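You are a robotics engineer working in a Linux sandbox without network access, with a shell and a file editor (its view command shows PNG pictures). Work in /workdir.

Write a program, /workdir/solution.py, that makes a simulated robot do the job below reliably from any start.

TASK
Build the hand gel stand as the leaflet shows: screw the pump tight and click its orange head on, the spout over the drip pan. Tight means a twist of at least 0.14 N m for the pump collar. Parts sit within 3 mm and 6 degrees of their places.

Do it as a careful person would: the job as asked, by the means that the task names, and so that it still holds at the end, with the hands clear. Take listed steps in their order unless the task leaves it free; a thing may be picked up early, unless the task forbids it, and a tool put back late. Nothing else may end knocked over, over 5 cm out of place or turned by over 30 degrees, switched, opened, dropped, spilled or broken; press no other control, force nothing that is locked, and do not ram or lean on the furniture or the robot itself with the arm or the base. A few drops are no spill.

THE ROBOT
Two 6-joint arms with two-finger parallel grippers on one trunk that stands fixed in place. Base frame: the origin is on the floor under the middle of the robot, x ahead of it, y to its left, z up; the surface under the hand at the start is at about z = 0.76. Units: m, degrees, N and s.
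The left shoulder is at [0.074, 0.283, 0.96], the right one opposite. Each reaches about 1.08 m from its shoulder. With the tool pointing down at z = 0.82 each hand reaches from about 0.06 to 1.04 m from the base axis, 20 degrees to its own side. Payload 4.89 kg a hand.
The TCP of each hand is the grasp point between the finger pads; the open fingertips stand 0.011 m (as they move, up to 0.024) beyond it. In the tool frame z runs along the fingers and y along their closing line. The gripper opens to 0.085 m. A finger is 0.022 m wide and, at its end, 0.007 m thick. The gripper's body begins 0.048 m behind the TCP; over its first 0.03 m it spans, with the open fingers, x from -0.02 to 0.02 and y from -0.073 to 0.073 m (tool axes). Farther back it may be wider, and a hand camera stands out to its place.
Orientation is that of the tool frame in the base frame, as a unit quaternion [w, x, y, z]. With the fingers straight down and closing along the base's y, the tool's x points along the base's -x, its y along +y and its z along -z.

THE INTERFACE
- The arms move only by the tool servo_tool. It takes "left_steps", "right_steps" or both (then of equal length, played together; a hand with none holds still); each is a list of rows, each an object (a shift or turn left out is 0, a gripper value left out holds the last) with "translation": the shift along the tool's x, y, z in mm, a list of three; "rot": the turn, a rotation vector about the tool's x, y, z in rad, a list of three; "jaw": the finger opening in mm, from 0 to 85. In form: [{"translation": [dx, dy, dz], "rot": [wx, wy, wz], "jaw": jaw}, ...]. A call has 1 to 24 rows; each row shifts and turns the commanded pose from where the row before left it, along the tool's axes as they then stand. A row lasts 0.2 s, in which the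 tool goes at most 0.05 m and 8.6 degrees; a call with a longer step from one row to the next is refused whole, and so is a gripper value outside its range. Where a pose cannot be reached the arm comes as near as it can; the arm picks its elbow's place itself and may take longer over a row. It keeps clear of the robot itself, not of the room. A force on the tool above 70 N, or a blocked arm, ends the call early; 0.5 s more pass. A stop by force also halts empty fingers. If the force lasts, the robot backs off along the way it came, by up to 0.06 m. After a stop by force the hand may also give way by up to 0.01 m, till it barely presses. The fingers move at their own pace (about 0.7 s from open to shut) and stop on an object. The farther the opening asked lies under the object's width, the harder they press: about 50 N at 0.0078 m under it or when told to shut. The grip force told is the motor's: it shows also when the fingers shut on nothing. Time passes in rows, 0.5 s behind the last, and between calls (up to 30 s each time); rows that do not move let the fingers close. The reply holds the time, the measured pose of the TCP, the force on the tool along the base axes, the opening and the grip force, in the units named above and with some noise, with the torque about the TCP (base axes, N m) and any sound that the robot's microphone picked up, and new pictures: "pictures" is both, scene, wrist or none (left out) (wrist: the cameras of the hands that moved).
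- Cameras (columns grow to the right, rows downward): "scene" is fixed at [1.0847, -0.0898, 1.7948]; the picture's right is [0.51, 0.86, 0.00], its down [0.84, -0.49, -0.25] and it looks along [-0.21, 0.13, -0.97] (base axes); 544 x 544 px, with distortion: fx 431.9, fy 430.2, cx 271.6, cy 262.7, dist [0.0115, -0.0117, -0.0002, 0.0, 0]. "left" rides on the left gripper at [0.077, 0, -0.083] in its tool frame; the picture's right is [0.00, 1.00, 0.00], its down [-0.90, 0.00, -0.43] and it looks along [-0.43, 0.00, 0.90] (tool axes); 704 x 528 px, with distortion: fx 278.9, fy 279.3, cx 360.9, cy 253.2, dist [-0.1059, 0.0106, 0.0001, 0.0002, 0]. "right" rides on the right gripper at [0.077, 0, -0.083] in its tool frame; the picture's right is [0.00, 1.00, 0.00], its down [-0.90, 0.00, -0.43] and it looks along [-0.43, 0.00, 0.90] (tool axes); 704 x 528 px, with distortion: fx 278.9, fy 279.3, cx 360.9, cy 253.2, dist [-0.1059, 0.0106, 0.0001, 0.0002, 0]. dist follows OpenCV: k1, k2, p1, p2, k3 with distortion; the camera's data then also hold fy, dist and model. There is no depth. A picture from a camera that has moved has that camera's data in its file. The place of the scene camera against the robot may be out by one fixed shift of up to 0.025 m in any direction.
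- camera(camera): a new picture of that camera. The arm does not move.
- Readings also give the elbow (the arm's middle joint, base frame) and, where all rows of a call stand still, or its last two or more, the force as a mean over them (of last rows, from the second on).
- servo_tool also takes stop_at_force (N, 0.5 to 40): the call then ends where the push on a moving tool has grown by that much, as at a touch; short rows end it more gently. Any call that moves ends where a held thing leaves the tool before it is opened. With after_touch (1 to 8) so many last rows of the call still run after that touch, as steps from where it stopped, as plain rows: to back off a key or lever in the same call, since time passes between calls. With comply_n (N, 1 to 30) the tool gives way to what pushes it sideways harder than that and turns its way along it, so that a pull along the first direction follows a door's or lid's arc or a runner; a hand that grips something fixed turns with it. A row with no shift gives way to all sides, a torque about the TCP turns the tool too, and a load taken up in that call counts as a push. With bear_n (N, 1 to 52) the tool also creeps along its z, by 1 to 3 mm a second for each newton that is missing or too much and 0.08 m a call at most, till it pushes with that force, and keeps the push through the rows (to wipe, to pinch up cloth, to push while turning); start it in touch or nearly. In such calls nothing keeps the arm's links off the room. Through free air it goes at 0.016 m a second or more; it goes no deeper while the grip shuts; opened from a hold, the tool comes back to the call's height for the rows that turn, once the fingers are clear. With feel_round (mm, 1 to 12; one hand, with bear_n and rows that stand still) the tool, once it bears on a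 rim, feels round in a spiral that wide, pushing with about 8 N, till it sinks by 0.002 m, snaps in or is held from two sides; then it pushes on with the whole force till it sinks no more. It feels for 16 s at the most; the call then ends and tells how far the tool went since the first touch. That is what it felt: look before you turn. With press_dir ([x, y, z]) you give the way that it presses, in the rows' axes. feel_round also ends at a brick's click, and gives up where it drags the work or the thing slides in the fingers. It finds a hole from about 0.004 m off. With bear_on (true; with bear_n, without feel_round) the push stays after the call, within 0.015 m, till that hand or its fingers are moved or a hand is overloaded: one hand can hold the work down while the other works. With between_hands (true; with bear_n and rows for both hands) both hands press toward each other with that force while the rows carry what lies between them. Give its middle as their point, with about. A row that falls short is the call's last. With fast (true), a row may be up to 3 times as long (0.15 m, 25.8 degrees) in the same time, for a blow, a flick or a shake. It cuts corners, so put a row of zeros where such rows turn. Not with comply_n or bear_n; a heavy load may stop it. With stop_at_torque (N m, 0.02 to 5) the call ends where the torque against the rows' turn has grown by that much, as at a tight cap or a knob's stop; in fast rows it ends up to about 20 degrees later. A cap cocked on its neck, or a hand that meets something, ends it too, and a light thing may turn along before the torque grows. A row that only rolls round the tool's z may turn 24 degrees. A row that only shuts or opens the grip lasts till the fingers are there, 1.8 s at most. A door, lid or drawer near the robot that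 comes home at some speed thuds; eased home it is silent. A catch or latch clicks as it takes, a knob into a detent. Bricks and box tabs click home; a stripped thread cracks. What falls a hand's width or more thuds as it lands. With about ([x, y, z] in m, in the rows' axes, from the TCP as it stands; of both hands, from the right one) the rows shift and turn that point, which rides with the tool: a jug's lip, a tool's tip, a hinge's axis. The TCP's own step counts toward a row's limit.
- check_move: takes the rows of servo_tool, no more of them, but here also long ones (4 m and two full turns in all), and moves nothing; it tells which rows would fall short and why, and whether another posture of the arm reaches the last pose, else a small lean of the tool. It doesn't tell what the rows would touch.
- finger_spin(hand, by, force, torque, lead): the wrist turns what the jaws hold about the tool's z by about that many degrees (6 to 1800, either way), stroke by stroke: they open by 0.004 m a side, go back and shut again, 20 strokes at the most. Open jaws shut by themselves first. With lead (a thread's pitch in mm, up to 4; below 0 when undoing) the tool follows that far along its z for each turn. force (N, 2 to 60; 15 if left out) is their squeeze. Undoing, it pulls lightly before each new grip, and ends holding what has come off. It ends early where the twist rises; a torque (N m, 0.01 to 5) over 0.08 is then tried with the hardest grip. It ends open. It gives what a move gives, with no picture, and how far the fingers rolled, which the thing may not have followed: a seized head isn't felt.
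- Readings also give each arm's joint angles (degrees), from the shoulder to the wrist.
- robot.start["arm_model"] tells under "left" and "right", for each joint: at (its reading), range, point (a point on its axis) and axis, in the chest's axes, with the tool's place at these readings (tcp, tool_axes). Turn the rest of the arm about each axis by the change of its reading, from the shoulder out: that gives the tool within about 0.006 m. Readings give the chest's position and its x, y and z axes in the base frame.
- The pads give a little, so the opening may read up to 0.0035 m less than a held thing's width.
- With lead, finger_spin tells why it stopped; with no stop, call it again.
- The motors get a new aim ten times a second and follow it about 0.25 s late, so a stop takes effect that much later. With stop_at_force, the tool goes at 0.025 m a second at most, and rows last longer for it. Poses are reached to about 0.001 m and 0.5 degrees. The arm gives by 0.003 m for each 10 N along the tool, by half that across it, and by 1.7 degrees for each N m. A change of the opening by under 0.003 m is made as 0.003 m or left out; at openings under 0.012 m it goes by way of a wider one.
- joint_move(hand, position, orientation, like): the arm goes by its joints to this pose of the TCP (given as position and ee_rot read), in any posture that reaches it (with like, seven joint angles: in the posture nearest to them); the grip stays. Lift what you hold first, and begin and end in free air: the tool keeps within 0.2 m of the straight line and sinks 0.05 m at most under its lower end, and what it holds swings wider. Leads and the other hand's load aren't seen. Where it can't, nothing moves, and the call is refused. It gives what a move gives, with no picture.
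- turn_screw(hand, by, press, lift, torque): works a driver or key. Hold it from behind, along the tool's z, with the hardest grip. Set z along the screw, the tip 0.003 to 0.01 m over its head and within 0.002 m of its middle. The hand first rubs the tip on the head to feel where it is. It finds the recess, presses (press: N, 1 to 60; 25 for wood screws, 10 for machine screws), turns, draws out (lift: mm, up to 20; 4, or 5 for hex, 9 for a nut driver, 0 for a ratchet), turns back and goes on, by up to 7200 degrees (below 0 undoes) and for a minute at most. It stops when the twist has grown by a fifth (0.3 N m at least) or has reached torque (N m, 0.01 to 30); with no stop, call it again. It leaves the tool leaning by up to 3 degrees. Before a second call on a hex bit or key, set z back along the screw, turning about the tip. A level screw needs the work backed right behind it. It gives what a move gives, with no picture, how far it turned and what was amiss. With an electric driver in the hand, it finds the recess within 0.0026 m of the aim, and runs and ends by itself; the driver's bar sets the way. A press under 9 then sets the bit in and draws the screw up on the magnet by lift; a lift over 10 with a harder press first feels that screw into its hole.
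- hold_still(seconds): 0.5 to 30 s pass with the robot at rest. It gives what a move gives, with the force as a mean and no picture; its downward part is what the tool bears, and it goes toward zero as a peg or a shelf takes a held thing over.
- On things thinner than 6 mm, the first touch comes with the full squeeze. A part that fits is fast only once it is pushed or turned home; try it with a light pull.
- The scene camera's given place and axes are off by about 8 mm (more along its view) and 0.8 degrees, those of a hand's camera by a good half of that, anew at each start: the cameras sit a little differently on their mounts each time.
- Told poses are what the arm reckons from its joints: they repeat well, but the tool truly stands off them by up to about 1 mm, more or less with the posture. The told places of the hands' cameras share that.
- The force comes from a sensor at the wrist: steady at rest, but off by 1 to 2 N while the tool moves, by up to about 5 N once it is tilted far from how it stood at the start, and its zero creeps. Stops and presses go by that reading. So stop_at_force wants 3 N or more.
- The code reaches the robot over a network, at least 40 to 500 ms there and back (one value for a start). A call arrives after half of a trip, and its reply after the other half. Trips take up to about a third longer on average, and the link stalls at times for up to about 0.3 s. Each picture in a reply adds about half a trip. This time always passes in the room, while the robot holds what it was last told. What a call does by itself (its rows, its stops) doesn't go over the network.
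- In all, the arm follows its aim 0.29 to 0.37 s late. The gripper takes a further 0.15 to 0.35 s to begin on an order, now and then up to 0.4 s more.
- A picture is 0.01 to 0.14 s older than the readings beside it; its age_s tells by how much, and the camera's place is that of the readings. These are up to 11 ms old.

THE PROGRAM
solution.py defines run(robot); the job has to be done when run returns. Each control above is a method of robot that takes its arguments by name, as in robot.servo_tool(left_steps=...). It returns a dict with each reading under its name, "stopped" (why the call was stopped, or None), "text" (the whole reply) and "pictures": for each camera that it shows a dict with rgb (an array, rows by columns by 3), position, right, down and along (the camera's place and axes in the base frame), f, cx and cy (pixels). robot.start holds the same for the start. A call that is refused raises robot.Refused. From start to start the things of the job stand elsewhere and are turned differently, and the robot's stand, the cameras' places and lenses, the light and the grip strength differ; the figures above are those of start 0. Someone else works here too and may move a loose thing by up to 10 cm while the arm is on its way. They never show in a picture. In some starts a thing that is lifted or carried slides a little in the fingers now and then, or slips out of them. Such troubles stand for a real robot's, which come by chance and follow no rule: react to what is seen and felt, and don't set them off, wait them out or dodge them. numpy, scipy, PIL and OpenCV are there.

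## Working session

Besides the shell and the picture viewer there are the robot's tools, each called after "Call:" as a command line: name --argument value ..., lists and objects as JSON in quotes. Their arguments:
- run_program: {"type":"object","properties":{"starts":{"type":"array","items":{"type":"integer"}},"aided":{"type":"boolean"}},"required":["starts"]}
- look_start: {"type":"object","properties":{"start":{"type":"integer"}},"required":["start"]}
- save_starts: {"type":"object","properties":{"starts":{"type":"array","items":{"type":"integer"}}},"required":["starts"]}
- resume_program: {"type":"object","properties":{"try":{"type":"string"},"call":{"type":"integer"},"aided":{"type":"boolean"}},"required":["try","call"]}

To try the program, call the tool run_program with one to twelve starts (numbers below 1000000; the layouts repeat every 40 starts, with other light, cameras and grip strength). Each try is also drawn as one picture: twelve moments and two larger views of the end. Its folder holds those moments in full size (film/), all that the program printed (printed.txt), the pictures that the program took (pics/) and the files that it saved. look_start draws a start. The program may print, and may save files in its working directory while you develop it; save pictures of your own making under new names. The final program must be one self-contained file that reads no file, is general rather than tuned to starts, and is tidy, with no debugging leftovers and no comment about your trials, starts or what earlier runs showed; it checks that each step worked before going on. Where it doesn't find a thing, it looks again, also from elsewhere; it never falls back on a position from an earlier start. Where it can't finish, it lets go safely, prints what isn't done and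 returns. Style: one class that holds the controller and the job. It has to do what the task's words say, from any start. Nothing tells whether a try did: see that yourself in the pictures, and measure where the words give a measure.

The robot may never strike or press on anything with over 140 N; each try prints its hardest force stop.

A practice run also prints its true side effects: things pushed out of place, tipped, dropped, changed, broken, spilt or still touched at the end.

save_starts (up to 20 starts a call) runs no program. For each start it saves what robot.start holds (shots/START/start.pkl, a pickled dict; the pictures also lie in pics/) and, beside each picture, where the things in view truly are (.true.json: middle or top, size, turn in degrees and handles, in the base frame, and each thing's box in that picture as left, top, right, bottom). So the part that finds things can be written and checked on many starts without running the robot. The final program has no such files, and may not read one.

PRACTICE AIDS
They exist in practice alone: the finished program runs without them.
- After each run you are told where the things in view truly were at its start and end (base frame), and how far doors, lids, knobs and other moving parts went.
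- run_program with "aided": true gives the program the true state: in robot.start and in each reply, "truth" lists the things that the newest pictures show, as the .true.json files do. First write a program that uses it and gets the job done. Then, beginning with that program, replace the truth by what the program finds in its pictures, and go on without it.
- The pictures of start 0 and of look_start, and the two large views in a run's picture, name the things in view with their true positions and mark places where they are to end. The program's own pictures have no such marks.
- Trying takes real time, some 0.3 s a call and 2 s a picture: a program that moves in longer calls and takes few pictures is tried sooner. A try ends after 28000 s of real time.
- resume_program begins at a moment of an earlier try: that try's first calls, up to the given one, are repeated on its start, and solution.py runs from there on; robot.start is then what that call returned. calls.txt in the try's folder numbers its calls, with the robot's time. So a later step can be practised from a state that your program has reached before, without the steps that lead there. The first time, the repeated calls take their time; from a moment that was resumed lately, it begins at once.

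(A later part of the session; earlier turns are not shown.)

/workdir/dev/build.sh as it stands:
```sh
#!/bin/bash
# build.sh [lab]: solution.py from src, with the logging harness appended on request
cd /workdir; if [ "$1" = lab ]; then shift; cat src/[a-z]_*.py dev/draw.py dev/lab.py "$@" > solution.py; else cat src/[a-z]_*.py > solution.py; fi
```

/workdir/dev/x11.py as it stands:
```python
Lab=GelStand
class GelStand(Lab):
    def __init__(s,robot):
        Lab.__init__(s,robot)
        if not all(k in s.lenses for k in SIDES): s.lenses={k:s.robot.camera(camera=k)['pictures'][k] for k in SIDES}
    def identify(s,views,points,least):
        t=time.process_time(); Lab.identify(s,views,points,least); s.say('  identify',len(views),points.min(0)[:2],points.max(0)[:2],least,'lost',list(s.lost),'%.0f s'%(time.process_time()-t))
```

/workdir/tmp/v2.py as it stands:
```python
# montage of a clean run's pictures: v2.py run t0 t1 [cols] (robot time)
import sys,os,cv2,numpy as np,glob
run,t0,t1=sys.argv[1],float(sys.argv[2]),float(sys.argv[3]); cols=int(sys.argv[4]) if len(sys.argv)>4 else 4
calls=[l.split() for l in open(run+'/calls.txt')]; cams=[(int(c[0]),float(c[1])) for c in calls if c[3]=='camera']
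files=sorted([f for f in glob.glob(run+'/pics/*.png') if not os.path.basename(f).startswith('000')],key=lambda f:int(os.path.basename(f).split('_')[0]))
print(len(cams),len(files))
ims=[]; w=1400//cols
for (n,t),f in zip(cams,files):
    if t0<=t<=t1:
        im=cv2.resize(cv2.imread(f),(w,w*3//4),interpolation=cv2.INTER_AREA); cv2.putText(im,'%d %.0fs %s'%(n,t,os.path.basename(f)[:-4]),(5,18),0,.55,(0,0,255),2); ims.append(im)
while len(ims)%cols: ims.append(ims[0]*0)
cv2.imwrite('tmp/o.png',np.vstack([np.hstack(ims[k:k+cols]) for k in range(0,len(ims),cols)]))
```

Call:
run_program --starts '[400,403,406,409,412,415,418,421,425,428,431,439]'

```text
start 400: the program ran to its end; ended at 1627 s after 554 calls; force stops 0; side effects: none; picture: runs/059_start400/film.png
truly, at the start (base frame, m): drip pan middle [0.968, -0.138, 0.777], turned -96.0 degrees; drip grid middle [0.803, -0.283, 0.78], turned -129.0 degrees; square post middle [0.695, -0.08, 0.866], turned 90.0 degrees; bottle cradle middle [0.852, -0.088, 0.786], turned -122.0 degrees; spacer sleeve middle [0.597, -0.188, 0.774], turned -108.0 degrees; empty refill bottle middle [0.802, 0.277, 0.826], turned -63.0 degrees; neck ring middle [0.866, 0.396, 0.781], turned 100.0 degrees; hand gel sign middle [0.642, 0.334, 0.816], turned -112.0 degrees; pump collar middle [0.63, 0.186, 0.777], turned -42.0 degrees; pump head middle [0.989, 0.152, 0.769], turned -118.0 degrees; gel stand leaflet middle [0.461, 0.124, 0.893], turned 91.0 degrees; kitchen scale middle [0.76, 0.55, 0.769], turned 90.0 degrees; wet wipe pack middle [0.808, -0.514, 0.876], turned 93.0 degrees; green parts board middle [0.79, 0.07, 0.808], turned 90.0 degrees; gel stand foot middle [0.807, 0.07, 0.783],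 turned 90.0 degrees; wet wipe pack middle [0.792, -0.412, 0.785], turned 176.0 degrees
truly, at the end (base frame, m): drip pan middle [0.858, 0.07, 0.798], turned -90.0 degrees; drip grid middle [0.859, 0.07, 0.806], turned 90.0 degrees; square post middle [0.74, 0.07, 0.871], turned 90.0 degrees; bottle cradle middle [0.774, 0.07, 0.81], turned 89.0 degrees; spacer sleeve middle [0.74, 0.071, 0.853], turned 0.0 degrees; empty refill bottle middle [0.796, 0.069, 0.85], turned -91.0 degrees; neck ring middle [0.773, 0.07, 0.891], turned 90.0 degrees; hand gel sign middle [0.74, 0.07, 0.989], turned 90.0 degrees; pump collar middle [0.796, 0.069, 0.871], turned 70.0 degrees; pump head middle [0.814, 0.069, 0.931], turned 89.0 degrees; spray bottle middle [0.42, 0.79, 0.895], turned -70.0 degrees
truly, parts that move: kitchen scale tare button slides from 0 (shut) to 2 (open) mm: -0 at the start, -0 to -0 on the way, -0 at the end; spray bottle trigger turns from 0 (shut) to 20 (open) degrees: -0 at the start, -0 to -0 on the way, -0 at the end
At the pump: the pump has been moved.
All parts of the stand are fitted.

start 403: the program ran to its end; ended at 1332 s after 528 calls; force stops 0; side effects: none; picture: runs/059_start403/film.png
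truly, at the start (base frame, m): drip pan middle [0.637, 0.259, 0.781], turned -173.0 degrees; drip grid middle [0.816, 0.358, 0.78], turned -104.0 degrees; square post middle [0.855, 0.18, 0.866], turned -90.0 degrees; bottle cradle middle [0.588, 0.116, 0.783], turned -158.0 degrees; spacer sleeve middle [0.822, 0.256, 0.799], turned 82.0 degrees; empty refill bottle middle [0.759, -0.169, 0.826], turned -175.0 degrees; neck ring middle [0.634, -0.222, 0.781], turned -78.0 degrees; hand gel sign middle [0.896, -0.223, 0.816], turned -87.0 degrees; pump collar middle [0.863, -0.088, 0.788], turned -25.0 degrees; pump head middle [0.722, 0.152, 0.78], turned -158.0 degrees; wet wipe pack middle [0.652, 0.559, 0.836], turned -7.0 degrees; wet wipe pack middle [0.484, 0.538, 0.785], turned -40.0 degrees; travel wipe sachet middle [0.503, 0.588, 0.815], turned -78.0 degrees; wet wipe pack middle [0.564, 0.609, 0.785], turned -37.0 degrees; wet wipe pack middle [0.742, 0.615, 0.876], turned -87.0 degrees; wet wipe pack middle [0.758, 0.512, 0.785], turned -4.0 degrees
truly, at the end (base frame, m): drip pan middle [0.693, 0.03, 0.798], turned 90.0 degrees; drip grid middle [0.693, 0.031, 0.806], turned 90.0 degrees; square post middle [0.81, 0.03, 0.871], turned -90.0 degrees; bottle cradle middle [0.776, 0.03, 0.81], turned -91.0 degrees; spacer sleeve middle [0.81, 0.029, 0.853], turned 90.0 degrees; empty refill bottle middle [0.754, 0.029, 0.85], turned 179.0 degrees; neck ring middle [0.778, 0.03, 0.891], turned -90.0 degrees; hand gel sign middle [0.81, 0.029, 0.989], turned -90.0 degrees; pump collar middle [0.754, 0.029, 0.871], turned -147.0 degrees; pump head middle [0.737, 0.03, 0.931], turned -91.0 degrees; wet wipe pack middle [0.484, 0.538, 0.785], turned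 -40.0 degrees; wet wipe pack middle [0.652, 0.559, 0.836], turned -7.0 degrees; wet wipe pack middle [0.564, 0.609, 0.785], turned -37.0 degrees
truly, parts that move: kitchen scale tare button slides from 0 (shut) to 2 (open) mm: -0 at the start, -0 to -0 on the way, -0 at the end
All parts of the stand are fitted.

start 406: the program ran to its end; ended at 1762 s after 606 calls; force stops 0; side effects: none; picture: runs/059_start406/film.png
truly, at the start (base frame, m): drip pan middle [0.517, 0.033, 0.777], turned -120.0 degrees; drip grid middle [0.838, 0.123, 0.78], turned 156.0 degrees; square post middle [0.805, 0.03, 0.866], turned -90.0 degrees; bottle cradle middle [0.529, 0.169, 0.782], turned -79.0 degrees; spacer sleeve middle [0.763, 0.273, 0.774], turned 158.0 degrees; empty refill bottle middle [0.731, -0.448, 0.826], turned -144.0 degrees; neck ring middle [0.532, -0.128, 0.776], turned 164.0 degrees; hand gel sign middle [0.811, -0.337, 0.816], turned 1.0 degrees; pump collar middle [0.888, -0.235, 0.787], turned 108.0 degrees; pump head middle [0.589, -0.308, 0.78], turned 130.0 degrees; wet wipe pack middle [0.602, 0.409, 0.836], turned -7.0 degrees; gel stand foot middle [0.693, -0.12, 0.783], turned -90.0 degrees; wet wipe pack middle [0.434, 0.388, 0.785], turned -40.0 degrees; green parts board middle [0.71, -0.12, 0.808], turned -90.0 degrees; wet wipe pack middle [0.692, 0.465, 0.876], turned -87.0 degrees; travel wipe sachet middle [0.453, 0.438, 0.815], turned -78.0 degrees
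truly, at the end (base frame, m): drip pan middle [0.642, -0.12, 0.798], turned -90.0 degrees; drip grid middle [0.642, -0.121, 0.806], turned 89.0 degrees; square post middle [0.76, -0.12, 0.871], turned -90.0 degrees; bottle cradle middle [0.726, -0.12, 0.81], turned -90.0 degrees; spacer sleeve middle [0.76, -0.121, 0.853], turned 0.0 degrees; empty refill bottle middle [0.704, -0.121, 0.85], turned -91.0 degrees; neck ring middle [0.727, -0.12, 0.891], turned -90.0 degrees; hand gel sign middle [0.76, -0.12, 0.989], turned 90.0 degrees; pump collar middle [0.704, -0.121, 0.871], turned 164.0 degrees; pump head middle [0.686, -0.121, 0.931], turned -90.0 degrees; travel wipe sachet middle [0.453, 0.438, 0.815], turned -78.0 degrees; wet wipe pack middle [0.597, 0.548, 0.834], turned -165.0 degrees; travel wipe sachet middle [0.403, 0.597, 0.778], turned -114.0 degrees; travel wipe sachet middle [0.383, 0.566, 0.766], turned -126.0 degrees; wet wipe pack middle [0.514, 0.459, 0.785], turned -37.0 degrees; wet wipe pack middle [0.602, 0.409, 0.836], turned -7.0 degrees
truly, parts that move: kitchen scale tare button slides from 0 (shut) to 2 (open) mm: -0 at the start, -0 to -0 on the way, -0 at the end
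At the sleeve: the sleeve has been moved.
At the head: the head is not in the hand.
All parts of the stand are fitted.

start 409: the program ran to its end; ended at 1554 s after 596 calls; force stops 0; side effects: none; picture: runs/059_start409/film.png
truly, at the start (base frame, m): drip pan middle [0.524, 0.296, 0.77], turned 89.0 degrees; drip grid middle [0.858, 0.323, 0.78], turned -78.0 degrees; square post middle [0.805, 0.13, 0.866], turned -90.0 degrees; bottle cradle middle [0.629, 0.102, 0.786], turned -104.0 degrees; spacer sleeve middle [0.862, 0.214, 0.799], turned 68.0 degrees; empty refill bottle middle [0.828, -0.435, 0.802], turned 24.0 degrees; neck ring middle [0.64, -0.336, 0.781], turned -70.0 degrees; hand gel sign middle [0.778, -0.241, 0.816], turned -9.0 degrees; pump collar middle [0.902, -0.045, 0.777], turned -22.0 degrees; pump head middle [0.581, -0.136, 0.78], turned 115.0 degrees; wet wipe pack middle [0.602, 0.509, 0.836], turned -7.0 degrees; wet wipe pack middle [0.434, 0.488, 0.785], turned -40.0 degrees; travel wipe sachet middle [0.453, 0.538, 0.815], turned -78.0 degrees; wet wipe pack middle [0.708, 0.462, 0.785], turned -4.0 degrees; wet wipe pack middle [0.692, 0.565, 0.876], turned -87.0 degrees; wet wipe pack middle [0.514, 0.559, 0.785], turned -37.0 degrees
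truly, at the end (base frame, m): drip pan middle [0.643, -0.02, 0.798], turned 90.0 degrees; drip grid middle [0.643, -0.02, 0.806], turned 90.0 degrees; square post middle [0.76, -0.02, 0.871], turned -90.0 degrees; bottle cradle middle [0.726, -0.02, 0.81], turned -90.0 degrees; spacer sleeve middle [0.76, -0.02, 0.853], turned 90.0 degrees; empty refill bottle middle [0.705, -0.02, 0.85], turned -91.0 degrees; neck ring middle [0.728, -0.02, 0.891], turned -90.0 degrees; hand gel sign middle [0.76, -0.02, 0.989], turned 90.0 degrees; pump collar middle [0.705, -0.02, 0.871], turned 0.0 degrees; pump head middle [0.687, -0.02, 0.931], turned -89.0 degrees; travel wipe sachet middle [0.453, 0.538, 0.815], turned -78.0 degrees; wet wipe pack middle [0.602, 0.509, 0.836], turned -7.0 degrees; wet wipe pack middle [0.434, 0.488, 0.785], turned -40.0 degrees; wet wipe pack middle [0.597, 0.648, 0.834], turned -165.0 degrees; wet wipe pack middle [0.514, 0.559, 0.785], turned -37.0 degrees; wet wipe pack middle [0.692, 0.565, 0.876], turned -87.0 degrees
truly, parts that move: kitchen scale tare button slides from 0 (shut) to 2 (open) mm: -0 at the start, -0 to -0 on the way, -0 at the end
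All parts of the stand are fitted.

start 412: the program ran to its end; ended at 1576 s after 644 calls; force stops 0; side effects: none; picture: runs/059_start412/film.png
truly, at the start (base frame, m): drip pan middle [0.824, -0.082, 0.781], turned 65.0 degrees; drip grid middle [0.794, -0.218, 0.785], turned 154.0 degrees; square post middle [0.695, -0.08, 0.866], turned 90.0 degrees; bottle cradle middle [0.939, -0.063, 0.786], turned 73.0 degrees; spacer sleeve middle [0.712, -0.257, 0.799], turned -95.0 degrees; empty refill bottle middle [0.806, 0.184, 0.826], turned -25.0 degrees; neck ring middle [0.822, 0.391, 0.781], turned -57.0 degrees; hand gel sign middle [0.736, 0.297, 0.816], turned -179.0 degrees; pump collar middle [0.639, 0.271, 0.777], turned 8.0 degrees; pump head middle [0.963, 0.073, 0.769], turned 7.0 degrees; gel stand leaflet middle [0.446, 0.083, 0.893], turned 92.0 degrees; green parts board middle [0.79, 0.07, 0.808], turned 90.0 degrees
truly, at the end (base frame, m): drip pan middle [0.859, 0.07, 0.798], turned 90.0 degrees; drip grid middle [0.858, 0.071, 0.806], turned 90.0 degrees; square post middle [0.74, 0.07, 0.871], turned 89.0 degrees; bottle cradle middle [0.775, 0.07, 0.81], turned 89.0 degrees; spacer sleeve middle [0.74, 0.07, 0.853], turned -1.0 degrees; empty refill bottle middle [0.797, 0.07, 0.85], turned -91.0 degrees; neck ring middle [0.773, 0.07, 0.891], turned 89.0 degrees; hand gel sign middle [0.74, 0.07, 0.989], turned 89.0 degrees; pump collar middle [0.797, 0.07, 0.871], turned 86.0 degrees; pump head middle [0.815, 0.07, 0.93], turned 90.0 degrees; spray bottle middle [0.42, 0.79, 0.895], turned -70.0 degrees
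truly, parts that move: kitchen scale tare button slides from 0 (shut) to 2 (open) mm: -0 at the start, -0 to -0 on the way, -0 at the end
At the head: room had to be made for the head.
All parts of the stand are fitted.

start 415: the program ran to its end; ended at 1475 s after 606 calls; force stops 0; side effects: none; picture: runs/059_start415/film.png
truly, at the start (base frame, m): drip pan middle [0.541, 0.315, 0.779], turned 29.0 degrees; drip grid middle [0.868, 0.285, 0.78], turned -28.0 degrees; square post middle [0.805, 0.13, 0.866], turned -90.0 degrees; bottle cradle middle [0.508, 0.157, 0.781], turned 110.0 degrees; spacer sleeve middle [0.758, 0.24, 0.799], turned 43.0 degrees; empty refill bottle middle [0.7, -0.17, 0.826], turned -86.0 degrees; neck ring middle [0.605, -0.279, 0.781], turned -123.0 degrees; hand gel sign middle [0.839, -0.221, 0.816], turned 39.0 degrees; pump collar middle [0.862, 0.003, 0.788], turned 23.0 degrees; pump head middle [0.526, 0.03, 0.769], turned -179.0 degrees; wet wipe pack middle [0.602, 0.509, 0.836], turned -7.0 degrees; wet wipe pack middle [0.692, 0.565, 0.876], turned -87.0 degrees; wet wipe pack middle [0.708, 0.462, 0.785], turned -4.0 degrees; travel wipe sachet middle [0.453, 0.538, 0.815], turned -78.0 degrees; wet wipe pack middle [0.514, 0.559, 0.785], turned -37.0 degrees; wet wipe pack middle [0.597, 0.648, 0.834], turned -165.0 degrees
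truly, at the end (base frame, m): drip pan middle [0.642, -0.021, 0.798], turned -90.0 degrees; drip grid middle [0.642, -0.02, 0.806], turned -90.0 degrees; square post middle [0.76, -0.02, 0.871], turned -91.0 degrees; bottle cradle middle [0.726, -0.02, 0.81], turned -92.0 degrees; spacer sleeve middle [0.76, -0.021, 0.853], turned -1.0 degrees; empty refill bottle middle [0.704, -0.019, 0.85], turned -93.0 degrees; neck ring middle [0.728, -0.02, 0.891], turned -90.0 degrees; hand gel sign middle [0.76, -0.021, 0.989], turned 89.0 degrees; pump collar middle [0.704, -0.019, 0.871], turned -157.0 degrees; pump head middle [0.687, -0.019, 0.931], turned -90.0 degrees; travel wipe sachet middle [0.453, 0.538, 0.815], turned -78.0 degrees; wet wipe pack middle [0.602, 0.509, 0.836], turned -7.0 degrees; wet wipe pack middle [0.434, 0.488, 0.785], turned -40.0 degrees; wet wipe pack middle [0.597, 0.648, 0.834], turned -165.0 degrees; wet wipe pack middle [0.514, 0.559, 0.785], turned -37.0 degrees; wet wipe pack middle [0.692, 0.565, 0.876], turned -87.0 degrees
truly, parts that move: kitchen scale tare button slides from 0 (shut) to 2 (open) mm: -0 at the start, -0 to -0 on the way, -0 at the end
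All parts of the stand are fitted.

start 418: the program ran to its end; ended at 1409 s after 568 calls; force stops 0; side effects: none; picture: runs/059_start418/film.png
truly, at the start (base frame, m): drip pan middle [1.003, -0.009, 0.77], turned 172.0 degrees; drip grid middle [0.697, -0.382, 0.78], turned 162.0 degrees; square post middle [0.695, -0.18, 0.866], turned 90.0 degrees; bottle cradle middle [0.913, -0.161, 0.786], turned 65.0 degrees; spacer sleeve middle [0.671, -0.286, 0.799], turned 8.0 degrees; empty refill bottle middle [0.8, 0.12, 0.826], turned 94.0 degrees; neck ring middle [0.861, 0.269, 0.781], turned 52.0 degrees; hand gel sign middle [0.663, 0.198, 0.816], turned 136.0 degrees; pump collar middle [0.638, -0.179, 0.788], turned -81.0 degrees; pump head middle [0.953, 0.073, 0.78], turned 106.0 degrees; gel stand leaflet middle [0.448, 0.105, 0.893], turned 94.0 degrees; gel stand foot middle [0.807, -0.03, 0.783], turned 90.0 degrees; green parts board middle [0.79, -0.03, 0.808], turned 90.0 degrees; wet wipe pack middle [0.792, -0.512, 0.785], turned 176.0 degrees; wet wipe pack middle [0.808, -0.615, 0.876], turned 93.0 degrees
truly, at the end (base frame, m): drip pan middle [0.859, -0.03, 0.798], turned -90.0 degrees; drip grid middle [0.859, -0.031, 0.806], turned -90.0 degrees; square post middle [0.74, -0.03, 0.871], turned 90.0 degrees; bottle cradle middle [0.775, -0.029, 0.81], turned 90.0 degrees; spacer sleeve middle [0.74, -0.03, 0.853], turned 1.0 degrees; empty refill bottle middle [0.796, -0.029, 0.85], turned 89.0 degrees; neck ring middle [0.773, -0.029, 0.891], turned 90.0 degrees; hand gel sign middle [0.741, -0.029, 0.989], turned 90.0 degrees; pump collar middle [0.796, -0.029, 0.871], turned 28.0 degrees;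 pump head middle [0.814, -0.029, 0.931], turned 90.0 degrees; spray bottle middle [0.42, 0.69, 0.895], turned -70.0 degrees
truly, parts that move: kitchen scale tare button slides from 0 (shut) to 2 (open) mm: -0 at the start, -0 to -0 on the way, -0 at the end
All parts of the stand are fitted.

start 421: the program ran to its end; ended at 2004 s after 773 calls; force stops 0; side effects: none; picture: runs/059_start421/film.png
truly, at the start (base frame, m): drip pan middle [0.774, -0.248, 0.781], turned 8.0 degrees; drip grid middle [0.582, -0.467, 0.78], turned 82.0 degrees; square post middle [0.645, -0.28, 0.866], turned 90.0 degrees; bottle cradle middle [0.927, -0.234, 0.775], turned -179.0 degrees; spacer sleeve middle [0.715, -0.327, 0.799], turned 111.0 degrees; empty refill bottle middle [0.75, 0.02, 0.826], turned 94.0 degrees; neck ring middle [0.794, 0.141, 0.781], turned -79.0 degrees; hand gel sign middle [0.544, 0.027, 0.792], turned -94.0 degrees; pump collar middle [0.678, -0.008, 0.788], turned -35.0 degrees; pump head middle [0.932, -0.049, 0.769], turned -177.0 degrees; wet wipe pack middle [0.742, -0.612, 0.785], turned 176.0 degrees; wet wipe pack middle [0.758, -0.715, 0.876], turned 93.0 degrees; wet wipe pack middle [0.848, -0.659, 0.836], turned 173.0 degrees; kitchen scale middle [0.71, 0.35, 0.769], turned 90.0 degrees; wet wipe pack middle [0.637, -0.768, 0.834], turned 2.0 degrees; gel stand leaflet middle [0.417, -0.157, 0.893], turned 86.0 degrees
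truly, at the end (base frame, m): drip pan middle [0.809, -0.13, 0.798], turned 90.0 degrees; drip grid middle [0.809, -0.129, 0.806], turned -90.0 degrees; square post middle [0.69, -0.13, 0.871], turned 90.0 degrees; bottle cradle middle [0.725, -0.129, 0.81], turned 90.0 degrees; spacer sleeve middle [0.69, -0.129, 0.853], turned 180.0 degrees; empty refill bottle middle [0.746, -0.13, 0.85], turned 0.0 degrees; neck ring middle [0.722, -0.13, 0.891], turned 90.0 degrees; hand gel sign middle [0.69, -0.129, 0.989], turned 90.0 degrees; pump collar middle [0.746, -0.13, 0.871], turned 57.0 degrees; pump head middle [0.763, -0.13, 0.931], turned 90.0 degrees; spray bottle middle [0.37, 0.59, 0.895], turned -70.0 degrees; sponge middle [0.53, 0.58, 0.776]
truly, parts that move: kitchen scale tare button slides from 0 (shut) to 2 (open) mm: -0 at the start, -0 to -0 on the way, -0 at the end; spray bottle trigger turns from 0 (shut) to 20 (open) degrees: -0 at the start, -0 to -0 on the way, -0 at the end
At the grid: the fingers met something.
At the grid: the grid has been moved.
At the grid: the grid is not in the hand.
At the grid: the fingers met something.
At the pump: the fingers met something.
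At the sign: the sign is not in the hand.
At the sign: the sign has been moved.
All parts of the stand are fitted.

start 425: the program ran to its end; ended at 1642 s after 622 calls; force stops 0; side effects: none; picture: runs/059_start425/film.png
truly, at the start (base frame, m): drip pan middle [0.936, -0.252, 0.781], turned -59.0 degrees; drip grid middle [0.721, -0.293, 0.785], turned 174.0 degrees; square post middle [0.695, -0.23, 0.866], turned 90.0 degrees; bottle cradle middle [0.975, 0.0, 0.782], turned 156.0 degrees; spacer sleeve middle [0.59, -0.403, 0.774], turned 92.0 degrees; empty refill bottle middle [0.73, 0.258, 0.826], turned 18.0 degrees; neck ring middle [0.987, 0.123, 0.776], turned 108.0 degrees; hand gel sign middle [0.55, 0.158, 0.771], turned -85.0 degrees; pump collar middle [0.595, -0.078, 0.776], turned -177.0 degrees; pump head middle [0.841, 0.156, 0.78], turned 63.0 degrees; gel stand leaflet middle [0.475, -0.152, 0.893], turned 88.0 degrees; gel stand foot middle [0.807, -0.08, 0.783], turned 90.0 degrees; green parts board middle [0.79, -0.08, 0.808], turned 90.0 degrees
truly, at the end (base frame, m): drip pan middle [0.859, -0.081, 0.798], turned -90.0 degrees; drip grid middle [0.858, -0.081, 0.806], turned 90.0 degrees; square post middle [0.74, -0.08, 0.871], turned 89.0 degrees; bottle cradle middle [0.774, -0.08, 0.81], turned 89.0 degrees; spacer sleeve middle [0.74, -0.08, 0.853], turned 180.0 degrees; empty refill bottle middle [0.796, -0.08, 0.85], turned 88.0 degrees; neck ring middle [0.772, -0.08, 0.891], turned 90.0 degrees; hand gel sign middle [0.74, -0.079, 0.989], turned 90.0 degrees; pump collar middle [0.796, -0.08, 0.871], turned 121.0 degrees; pump head middle [0.813, -0.08, 0.931], turned 89.0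 degrees
truly, parts that move: kitchen scale tare button slides from 0 (shut) to 2 (open) mm: -0 at the start, -0 to -0 on the way, -0 at the end
At the sleeve: the sleeve is not in the hand.
All parts of the stand are fitted.

start 428: the program ran to its end; ended at 1888 s after 639 calls; force stops 0; side effects: none; picture: runs/059_start428/film.png
truly, at the start (base frame, m): drip pan middle [0.939, -0.269, 0.781], turned -176.0 degrees; drip grid middle [0.766, -0.318, 0.78], turned 39.0 degrees; square post middle [0.695, -0.13, 0.866], turned 90.0 degrees; bottle cradle middle [0.983, -0.046, 0.78], turned -161.0 degrees; spacer sleeve middle [0.591, -0.24, 0.774], turned 122.0 degrees; empty refill bottle middle [0.802, 0.137, 0.826], turned -165.0 degrees; neck ring middle [0.867, 0.312, 0.781], turned -167.0 degrees; hand gel sign middle [0.655, 0.257, 0.816], turned 168.0 degrees; pump collar middle [0.658, -0.029, 0.788], turned 69.0 degrees; pump head middle [0.946, 0.127, 0.78], turned 157.0 degrees; gel stand leaflet middle [0.469, 0.039, 0.893], turned 93.0 degrees; green parts board middle [0.79, 0.02, 0.808], turned 90.0 degrees; gel stand foot middle [0.807, 0.02, 0.783], turned 90.0 degrees; kitchen scale middle [0.76, 0.5, 0.769], turned 90.0 degrees
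truly, at the end (base frame, m): drip pan middle [0.858, 0.021, 0.798], turned -90.0 degrees; drip grid middle [0.858, 0.021, 0.806], turned -90.0 degrees; square post middle [0.74, 0.02, 0.871], turned 89.0 degrees; bottle cradle middle [0.775, 0.02, 0.81], turned 89.0 degrees; spacer sleeve middle [0.74, 0.02, 0.853], turned 179.0 degrees; empty refill bottle middle [0.796, 0.019, 0.85], turned 178.0 degrees; neck ring middle [0.773, 0.02, 0.891], turned 89.0 degrees; hand gel sign middle [0.74, 0.02, 0.989], turned 90.0 degrees; pump collar middle [0.796, 0.019, 0.871], turned -22.0 degrees; pump head middle [0.814, 0.019, 0.93], turned 90.0 degrees; spray bottle middle [0.42, 0.74, 0.895], turned -70.0 degrees
truly, parts that move: kitchen scale tare button slides from 0 (shut) to 2 (open) mm: -0 at the start, -0 to -0 on the way, -0 at the end
At the cradle: room had to be made for the cradle.
All parts of the stand are fitted.

start 431: the program ran to its end; ended at 1593 s after 580 calls; force stops 0; side effects: none; picture: runs/059_start431/film.png
truly, at the start (base frame, m): drip pan middle [0.848, -0.427, 0.781], turned 120.0 degrees; drip grid middle [0.644, -0.385, 0.78], turned 175.0 degrees; square post middle [0.695, -0.28, 0.866], turned 90.0 degrees; bottle cradle middle [0.983, -0.266, 0.781], turned 56.0 degrees; spacer sleeve middle [0.645, -0.448, 0.799], turned 95.0 degrees; empty refill bottle middle [0.792, -0.005, 0.826], turned -33.0 degrees; neck ring middle [0.835, 0.137, 0.781], turned -120.0 degrees; hand gel sign middle [0.65, 0.095, 0.816], turned -39.0 degrees; pump collar middle [0.67, -0.203, 0.788], turned 84.0 degrees; pump head middle [0.967, -0.145, 0.769], turned 13.0 degrees; gel stand leaflet middle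 [0.46, -0.106, 0.893], turned 89.0 degrees
truly, at the end (base frame, m): drip pan middle [0.857, -0.13, 0.798], turned -90.0 degrees; drip grid middle [0.858, -0.13, 0.806], turned -90.0 degrees; square post middle [0.74, -0.13, 0.871], turned 90.0 degrees; bottle cradle middle [0.775, -0.13, 0.81], turned 89.0 degrees; spacer sleeve middle [0.74, -0.129, 0.853], turned 89.0 degrees; empty refill bottle middle [0.797, -0.131, 0.85], turned -91.0 degrees; neck ring middle [0.773, -0.13, 0.891], turned 89.0 degrees; hand gel sign middle [0.74, -0.13, 0.989], turned 90.0 degrees; pump collar middle [0.797, -0.131, 0.871], turned -10.0 degrees; pump head middle [0.815, -0.131, 0.93], turned 89.0 degrees
truly, parts that move: kitchen scale tare button slides from 0 (shut) to 2 (open) mm: -0 at the start, -0 to -0 on the way, -0 at the end
At the head: room had to be made for the head.
All parts of the stand are fitted.

start 439: the program ran to its end; ended at 1586 s after 616 calls; force stops 0; side effects: none; picture: runs/059_start439/film.png
truly, at the start (base frame, m): drip pan middle [0.857, -0.254, 0.781], turned -23.0 degrees; drip grid middle [0.694, -0.312, 0.785], turned -173.0 degrees; square post middle [0.695, -0.18, 0.866], turned 90.0 degrees; bottle cradle middle [0.981, -0.145, 0.781], turned 88.0 degrees; spacer sleeve middle [0.79, -0.158, 0.799], turned 138.0 degrees; empty refill bottle middle [0.578, 0.235, 0.784], turned -50.0 degrees; neck ring middle [0.879, 0.28, 0.781], turned -132.0 degrees; hand gel sign middle [0.587, 0.115, 0.771], turned -85.0 degrees; pump collar middle [0.726, 0.098, 0.788], turned 31.0 degrees; pump head middle [0.988, 0.074, 0.769], turned 10.0 degrees; gel stand leaflet middle [0.445, 0.026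, 0.893], turned 93.0 degrees; kitchen scale middle [0.76, 0.45, 0.769], turned 90.0 degrees
truly, at the end (base frame, m): drip pan middle [0.858, -0.029, 0.798], turned -90.0 degrees; drip grid middle [0.859, -0.03, 0.806], turned -90.0 degrees; square post middle [0.74, -0.03, 0.871], turned 90.0 degrees; bottle cradle middle [0.774, -0.03, 0.81], turned 90.0 degrees; spacer sleeve middle [0.74, -0.03, 0.853], turned 180.0 degrees; empty refill bottle middle [0.796, -0.029, 0.85], turned -91.0 degrees; neck ring middle [0.772, -0.03, 0.891], turned 90.0 degrees; hand gel sign middle [0.74, -0.03, 0.989], turned 90.0 degrees; pump collar middle [0.796, -0.029, 0.871], turned 27.0 degrees; pump head middle [0.814, -0.029, 0.931], turned 90.0 degrees
truly, parts that move: kitchen scale tare button slides from 0 (shut) to 2 (open) mm: -0 at the start, -0 to -0 on the way, -0 at the end; spray bottle trigger turns from 0 (shut) to 20 (open) degrees: -0 at the start, -0 to -0 on the way, -0 at the end
At the head: room had to be made for the head.
All parts of the stand are fitted.
```

```bash
cd /workdir; ls runs/059_start421; grep -v "servo_tool$\|camera$" runs/059_start421/calls.txt | head; python tmp/v2.py runs/059_start421 270 640 6
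```

```text
calls.txt
film
film.png
pics
printed.txt
solution.py
192 192
```

View /workdir/tmp/o.png

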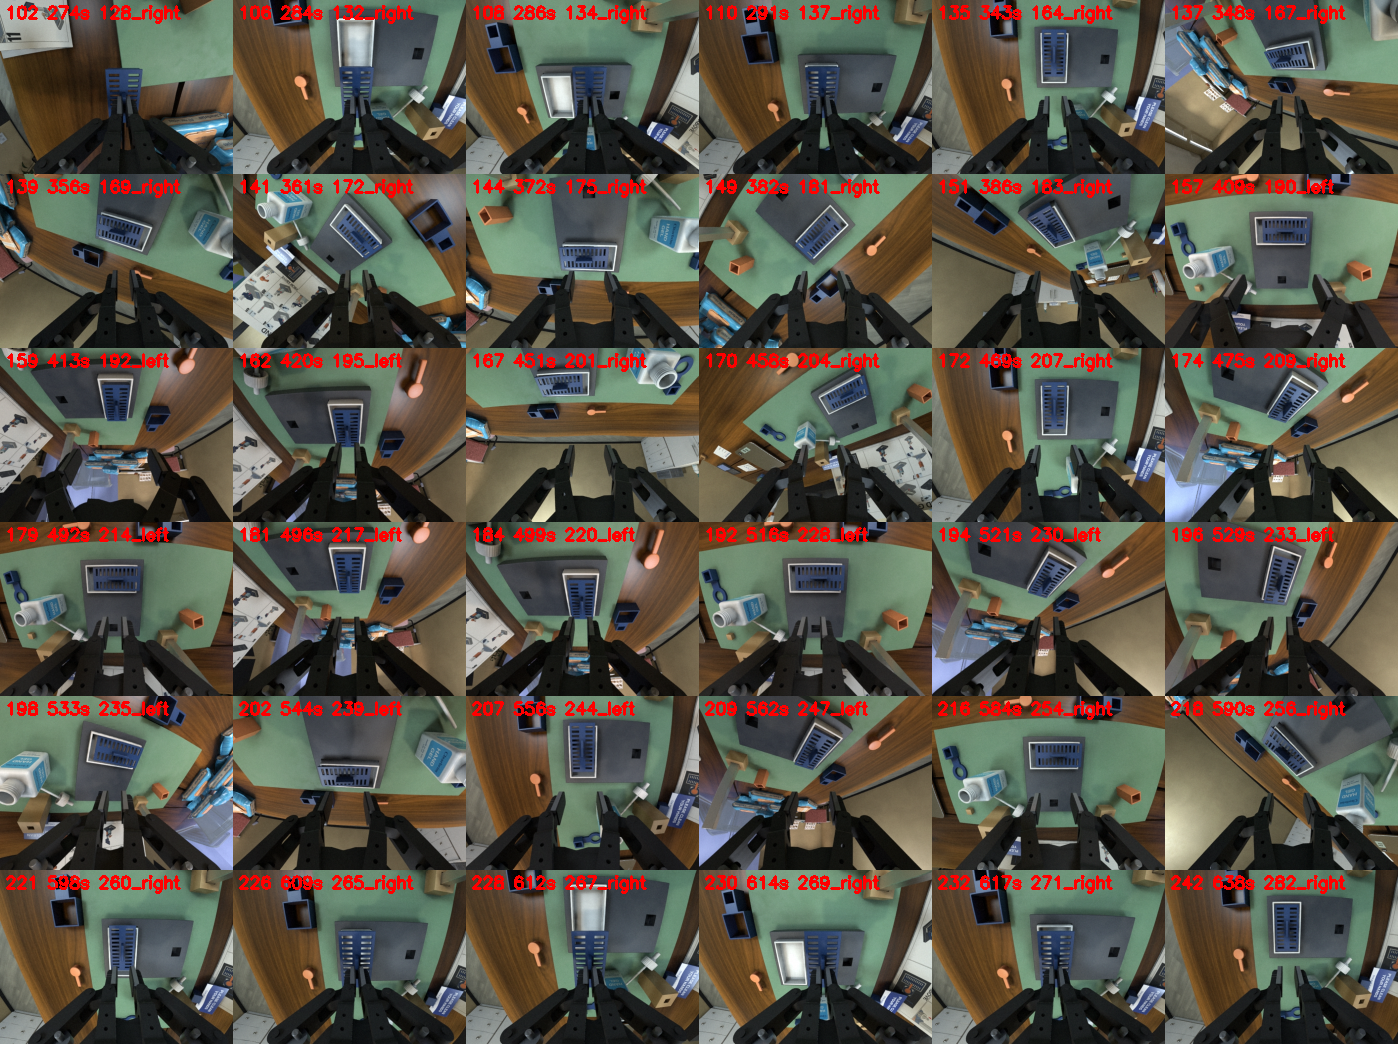

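View /workdir/runs/059_start421/film.png

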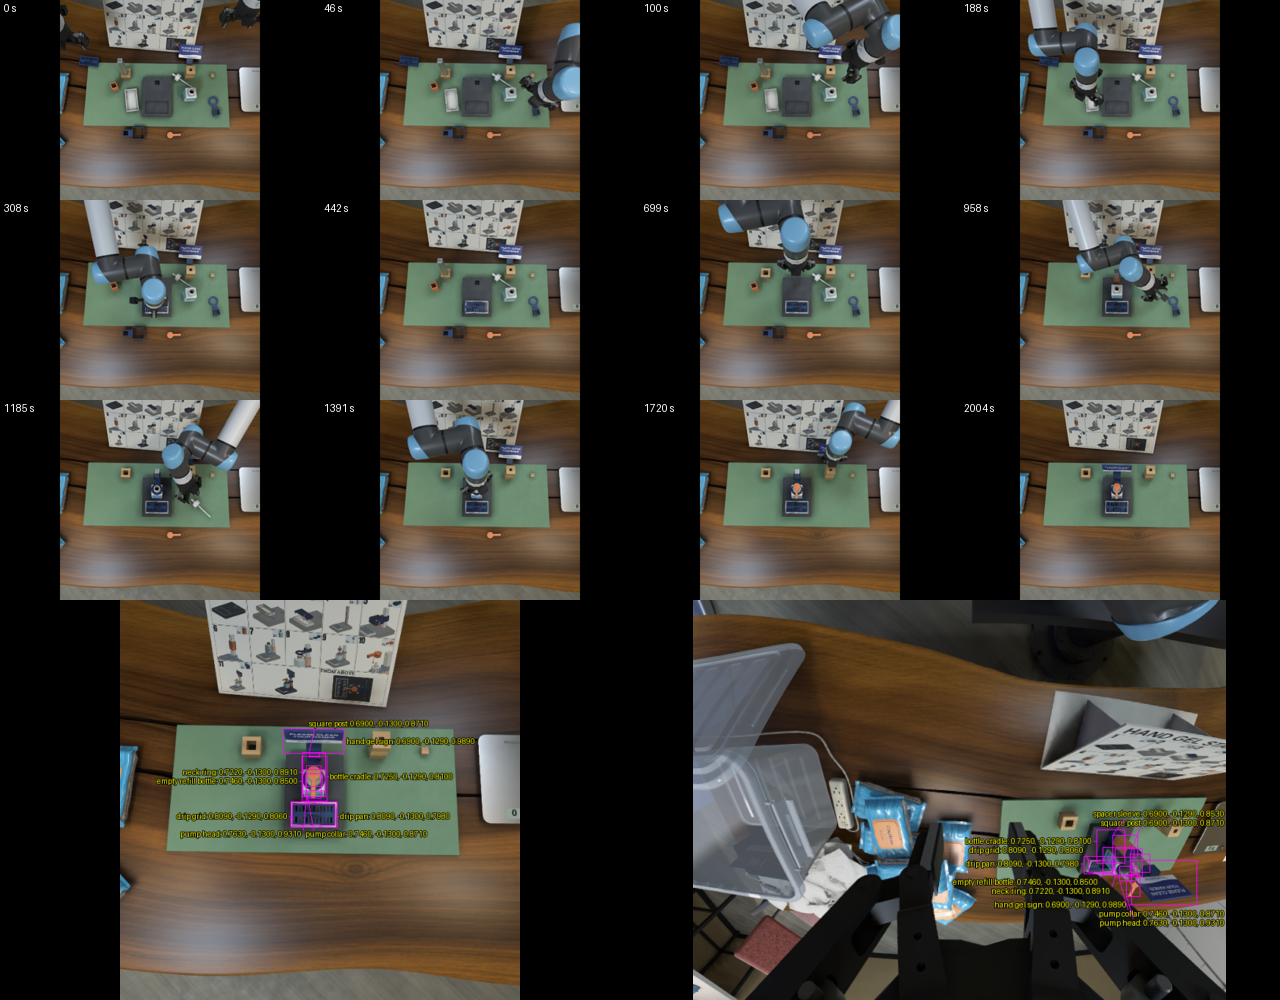

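```bash
cd /workdir; cat > tmp/v3.py <<'EOF'
import cv2,numpy as np
R='runs/059_start421/pics/'
L=[('128_right',370,330),('137_right',370,290),('164_right',370,180),('169_right',370,170),('175_right',370,250),('183_right',370,150),('195_left',350,250),('220_left',350,230),('239_left',350,250),('260_right',370,260),('271_right',370,280),('282_right',370,180)]
ims=[]
for f,x,y in L:
    im=cv2.imread(R+f+'.png'); c=im[max(y-130,0):max(y-130,0)+260,x-130:x+130]; c=cv2.resize(c,(350,350),interpolation=cv2.INTER_CUBIC); cv2.putText(c,f,(5,18),0,.55,(0,0,255),2); ims.append(c)
cv2.imwrite('tmp/o.png',np.vstack([np.hstack(ims[k:k+4]) for k in range(0,12,4)]))
EOF
python tmp/v3.py; sed -n 108,136p runs/059_start421/calls.txt | tr '\n' ';'
```

```text
108 286.4 s camera;109 290.7 s servo_tool;110 290.8 s camera;111 293.2 s servo_tool;112 296.0 s servo_tool;113 297.9 s servo_tool;114 299.4 s servo_tool;115 303.3 s servo_tool;116 304.7 s servo_tool;117 307.9 s servo_tool;118 309.8 s servo_tool;119 311.2 s servo_tool;120 312.7 s servo_tool;121 316.0 s servo_tool;122 317.9 s servo_tool;123 319.3 s servo_tool;124 320.8 s servo_tool;125 324.0 s servo_tool;126 325.9 s servo_tool;127 327.4 s servo_tool;128 330.4 s servo_tool;129 332.3 s servo_tool;130 333.8 s servo_tool;131 337.1 s servo_tool;132 338.7 s servo_tool;133 341.2 s servo_tool;134 343.0 s servo_tool;135 343.1 s camera;136 347.8 s servo_tool;
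```

View /workdir/tmp/o.png

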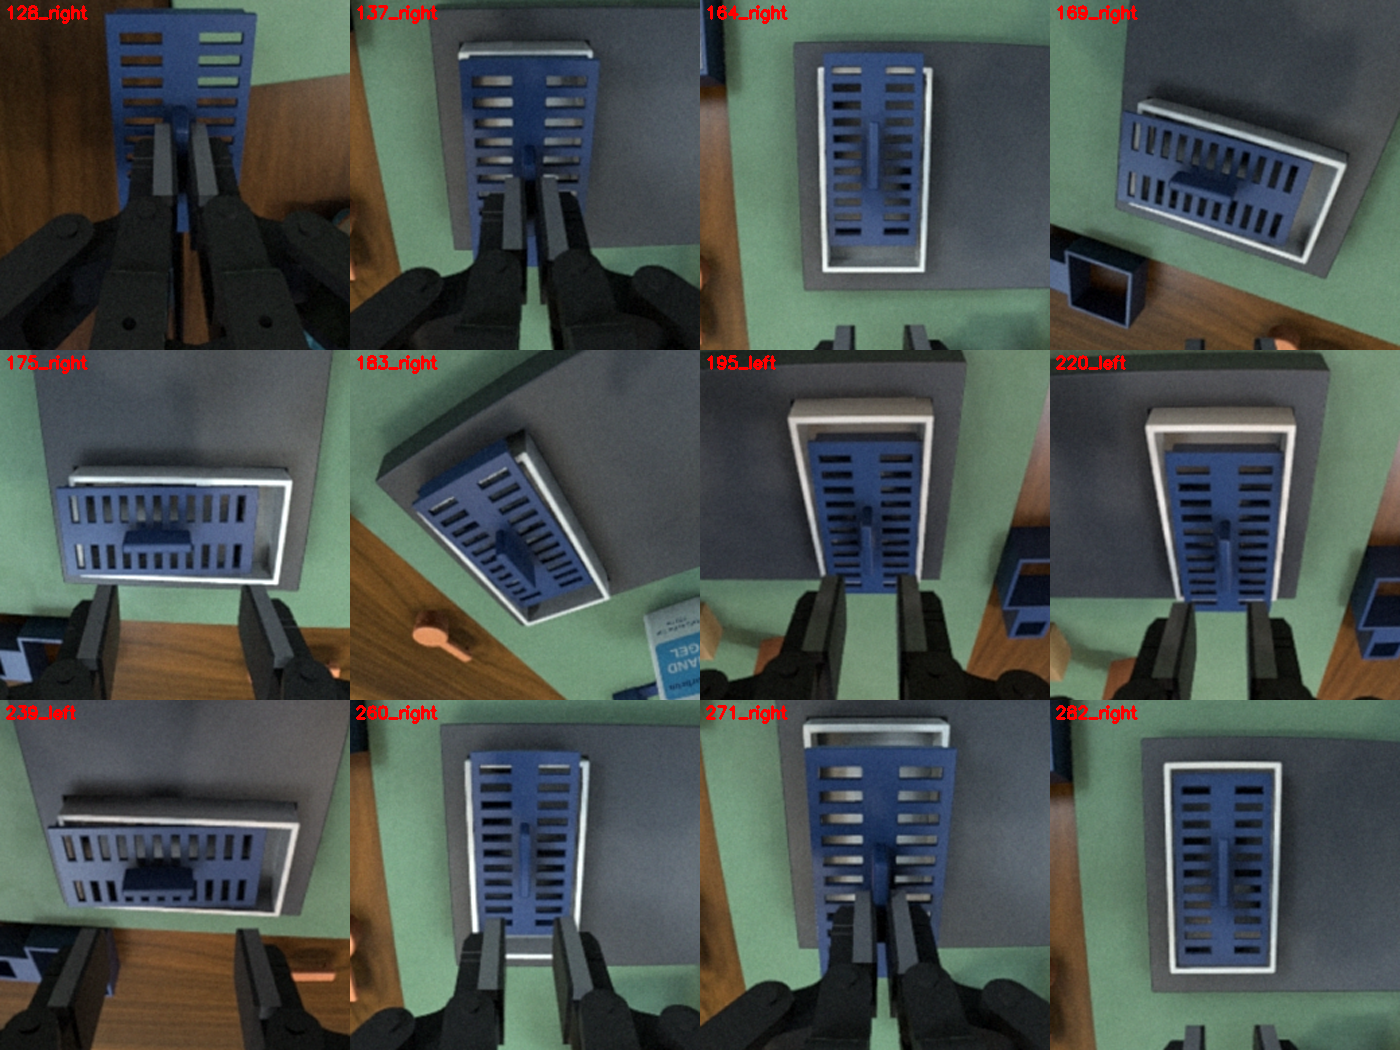

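```bash
cd /workdir; dev/build.sh lab dev/x11.py; sed -n 58,164p src/c_fit.py
```

```text
    seen[seen] = free
    return seen


def outline(view, shape, T, obstacles, outer_only=False):
    """The edge points of a shape that a view shows, in the shape's frame, with their pixels' normals and weights.
    On request only those against the background, with their normals pointing out."""
    to_camera = inv(eye_of(view)) @ T
    eye = inv(to_camera)[:3, 3]
    points, ways = [shape.edge], [shape.edge_way]
    for k in np.flatnonzero(shape.round & shape.solid):
        x, y, _ = eye - shape.centre[k]
        radius, _, half = shape.half[k]
        if np.hypot(x, y) > 1.2 * radius:
            for a in np.arctan2(y, x) + np.array([-1, 1]) * np.arccos(radius / np.hypot(x, y)):
                heights = np.linspace(-half, half, int(half) + 2)[1:-1]
                points.append(shape.centre[k] + lattice(radius * np.cos(a), radius * np.sin(a), heights))
                ways.append(np.tile(Z, (len(heights), 1)))
    points, ways = np.concatenate(points), np.concatenate(ways)
    keep = ~hidden(shape, eye, points)
    keep[keep] = in_sight(view, apply(T, points[keep]), obstacles)
    points, ways = points[keep], ways[keep]
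    if outer_only:
        ray = unit(points - eye)
        beside = points + np.multiply.outer((0.7, 5, -0.7, -5), unit(np.cross(ways, ray)))
        free = ~hidden(shape, eye, (eye + 2 * (beside - eye)).reshape(-1, 3)).reshape(2, 2, -1).any(1)
        for k in np.flatnonzero(shape.paint & (shape.colour != shape.tint)):
            free &= (abs(points - shape.centre[k]) > shape.half[k] + 0.1).any(1)
        points, ways = np.r_[points[free[0]], points[free[1]]], np.r_[ways[free[0]], -ways[free[1]]]
    along = project(view, apply(to_camera, points + ways)) - project(view, apply(to_camera, points))
    return points, unit(along)[:, ::-1] * (1, -1), np.minimum(norm(along, axis=1), 1.5)


def nearest_edges(view, pixels, normals, span, colour=None):
    """For each pixel the way along its normal to the best edge within the span, and how plain that edge is.
    With a colour, only edges at which that colour ends count."""
    offsets = np.arange(-span - 2, span + 2.01, 0.5)
    line = pixels[:, None] + offsets[:, None] * normals[:, None]
    lines = line + np.multiply.outer((-1.5, 0, 1.5), normals[:, None, ::-1] * (1, -1))
    if colour is None:
        profile = sample(view.image, lines, cv2.INTER_CUBIC).mean(0)
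        slope = 2 * norm(gaussian_filter1d(profile, 1.2, axis=1, order=1), axis=2)
    else:
        profile = 30 / 255 * sample(view.colours, lines).mean(0)[..., [colour]]
        slope = 2 * np.maximum(-gaussian_filter1d(profile[..., 0], 1.5, axis=1, order=1), 0)
    before, at, after, offsets = slope[:, 3:-5], slope[:, 4:-4], slope[:, 5:-3], offsets[4:-4]
    score = np.where((at >= before) & (at > after), np.sqrt(at) * np.exp(-(offsets / span) ** 2), 0)
    best = np.arange(len(pixels)), score.argmax(1)
    fine = 0.25 * (before - after)[best] / np.minimum((before - 2 * at + after)[best], -1e-6)
    faint = 2.5 + profile.mean((1, 2)) / 25
    return offsets[best[1]] + np.clip(fine, -0.5, 0.5), np.minimum(at[best] / faint, 1) ** 2 * (score[best] > 0)


def guess(shape, T, doubt, frame=None):
    """A shape at a pose that may be off by the doubt: three shifts and three turns in the frame."""
    frame = pose(apply(T, shape.middle)) if frame is None else frame
    return SimpleNamespace(shape=shape, pose=T, frame=frame, doubt=np.array(doubt, float), match=0.0, seen=0.0)


def fit_edges(guesses, views, obstacles, spans=(5, 3, 2, 2), calibrate=False, by_colour=False):
    """Moves the guesses, and on request the cameras' mounts, till their edges lie on those in the pictures.
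    Each guess is told how much edge was in sight (seen) and what share of that was found (match)."""
    mounts = {view.camera: view.mount for view in views} if calibrate else {}
    doubts = [g.doubt for g in guesses] + [(0.3, 0.3, 0.3, 0.04, 0.04, 0.04)] * len(views)
    doubts += [(4, 4, 8, 0.5, 0.5, 0.5)] * len(mounts)
    spread = np.diag(np.ravel(doubts) ** 2)
    for j, view in enumerate(views, len(guesses)):  # blurred, bevelled edges leave a small thing's distance in doubt
        first = guesses[0].shape
        way = apply(inv(eye_of(view)) @ guesses[0].pose, first.middle) * 0.4 / np.median(first.high - first.low)
        spread[6 * j:6 * j + 3, 6 * j:6 * j + 3] += np.outer(way, way)
    prior = inv(spread)
    state = np.zeros((len(doubts), 6))
    state[len(guesses) + len(views):] = np.reshape(list(mounts.values()), (-1, 6))
    starts = [inv(g.frame) @ g.pose for g in guesses]
    for span in spans:
        found = []
        for (i, g), (j, view) in itertools.product(enumerate(guesses), enumerate(views, len(guesses))):
            others = obstacles + [(o.shape, o.pose) for o in guesses if o is not g]
            points, normals, weights = outline(view, g.shape, g.pose, others, by_colour)
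            if len(points):
                pixels = project(view, apply(inv(eye_of(view) @ twist(state[j])) @ g.pose, points))
                offsets, plain = nearest_edges(view, pixels, normals, span, g.shape.tint if by_colour else None)
                found.append((i, j, view, points, normals, pixels + offsets[:, None] * normals, weights, plain))
        for _ in range(3):
            matrix, pull, tally = prior.copy(), prior @ state.ravel(), np.zeros((len(guesses), 2))
            for i, j, view, points, normals, targets, weights, plain in found:
                g, camera = guesses[i], eye_of(view) @ twist(state[j])
                seen = apply(inv(camera) @ g.pose, points)
                misses = ((project(view, seen + np.r_[[0 * X], np.eye(3) / 10][:, None]) - targets) * normals).sum(-1)
                miss, slope = misses[0], 10 * (misses[1:] - misses[0]).T
                push = slope @ camera[:3, :3].T @ g.frame[:3, :3]
                lever = apply(inv(g.frame) @ g.pose, points)
                by_camera = -np.c_[slope, np.radians(np.cross(seen, slope))]
                blocks = {i: np.c_[push, np.radians(np.cross(lever, push))], j: by_camera}
                if calibrate:
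                    blocks[len(guesses) + len(views) + list(mounts).index(view.camera)] = by_camera
                jacobian = np.hstack(list(blocks.values()))
                index = np.concatenate([6 * k + np.arange(6) for k in blocks])
                trust = weights * plain / (1 + (miss / (0.3 * span)) ** 2) ** 2 * min(1.0, 300 / weights.sum())
                matrix[np.ix_(index, index)] += jacobian.T @ (jacobian * trust[:, None])
                pull[index] += jacobian.T @ (trust * miss)
                tally[i] += weights @ (plain * np.exp(-miss ** 2)), weights.sum()
            state -= np.linalg.solve(matrix, pull).reshape(-1, 6)
            for g, start, step, (match, seen) in zip(guesses, starts, state, tally):
                g.pose, g.match, g.seen = g.frame @ twist(step) @ start, match / max(seen, 1), seen
            for mount, step in zip(mounts.values(), state[len(guesses) + len(views):]):
                mount[:] = step
```

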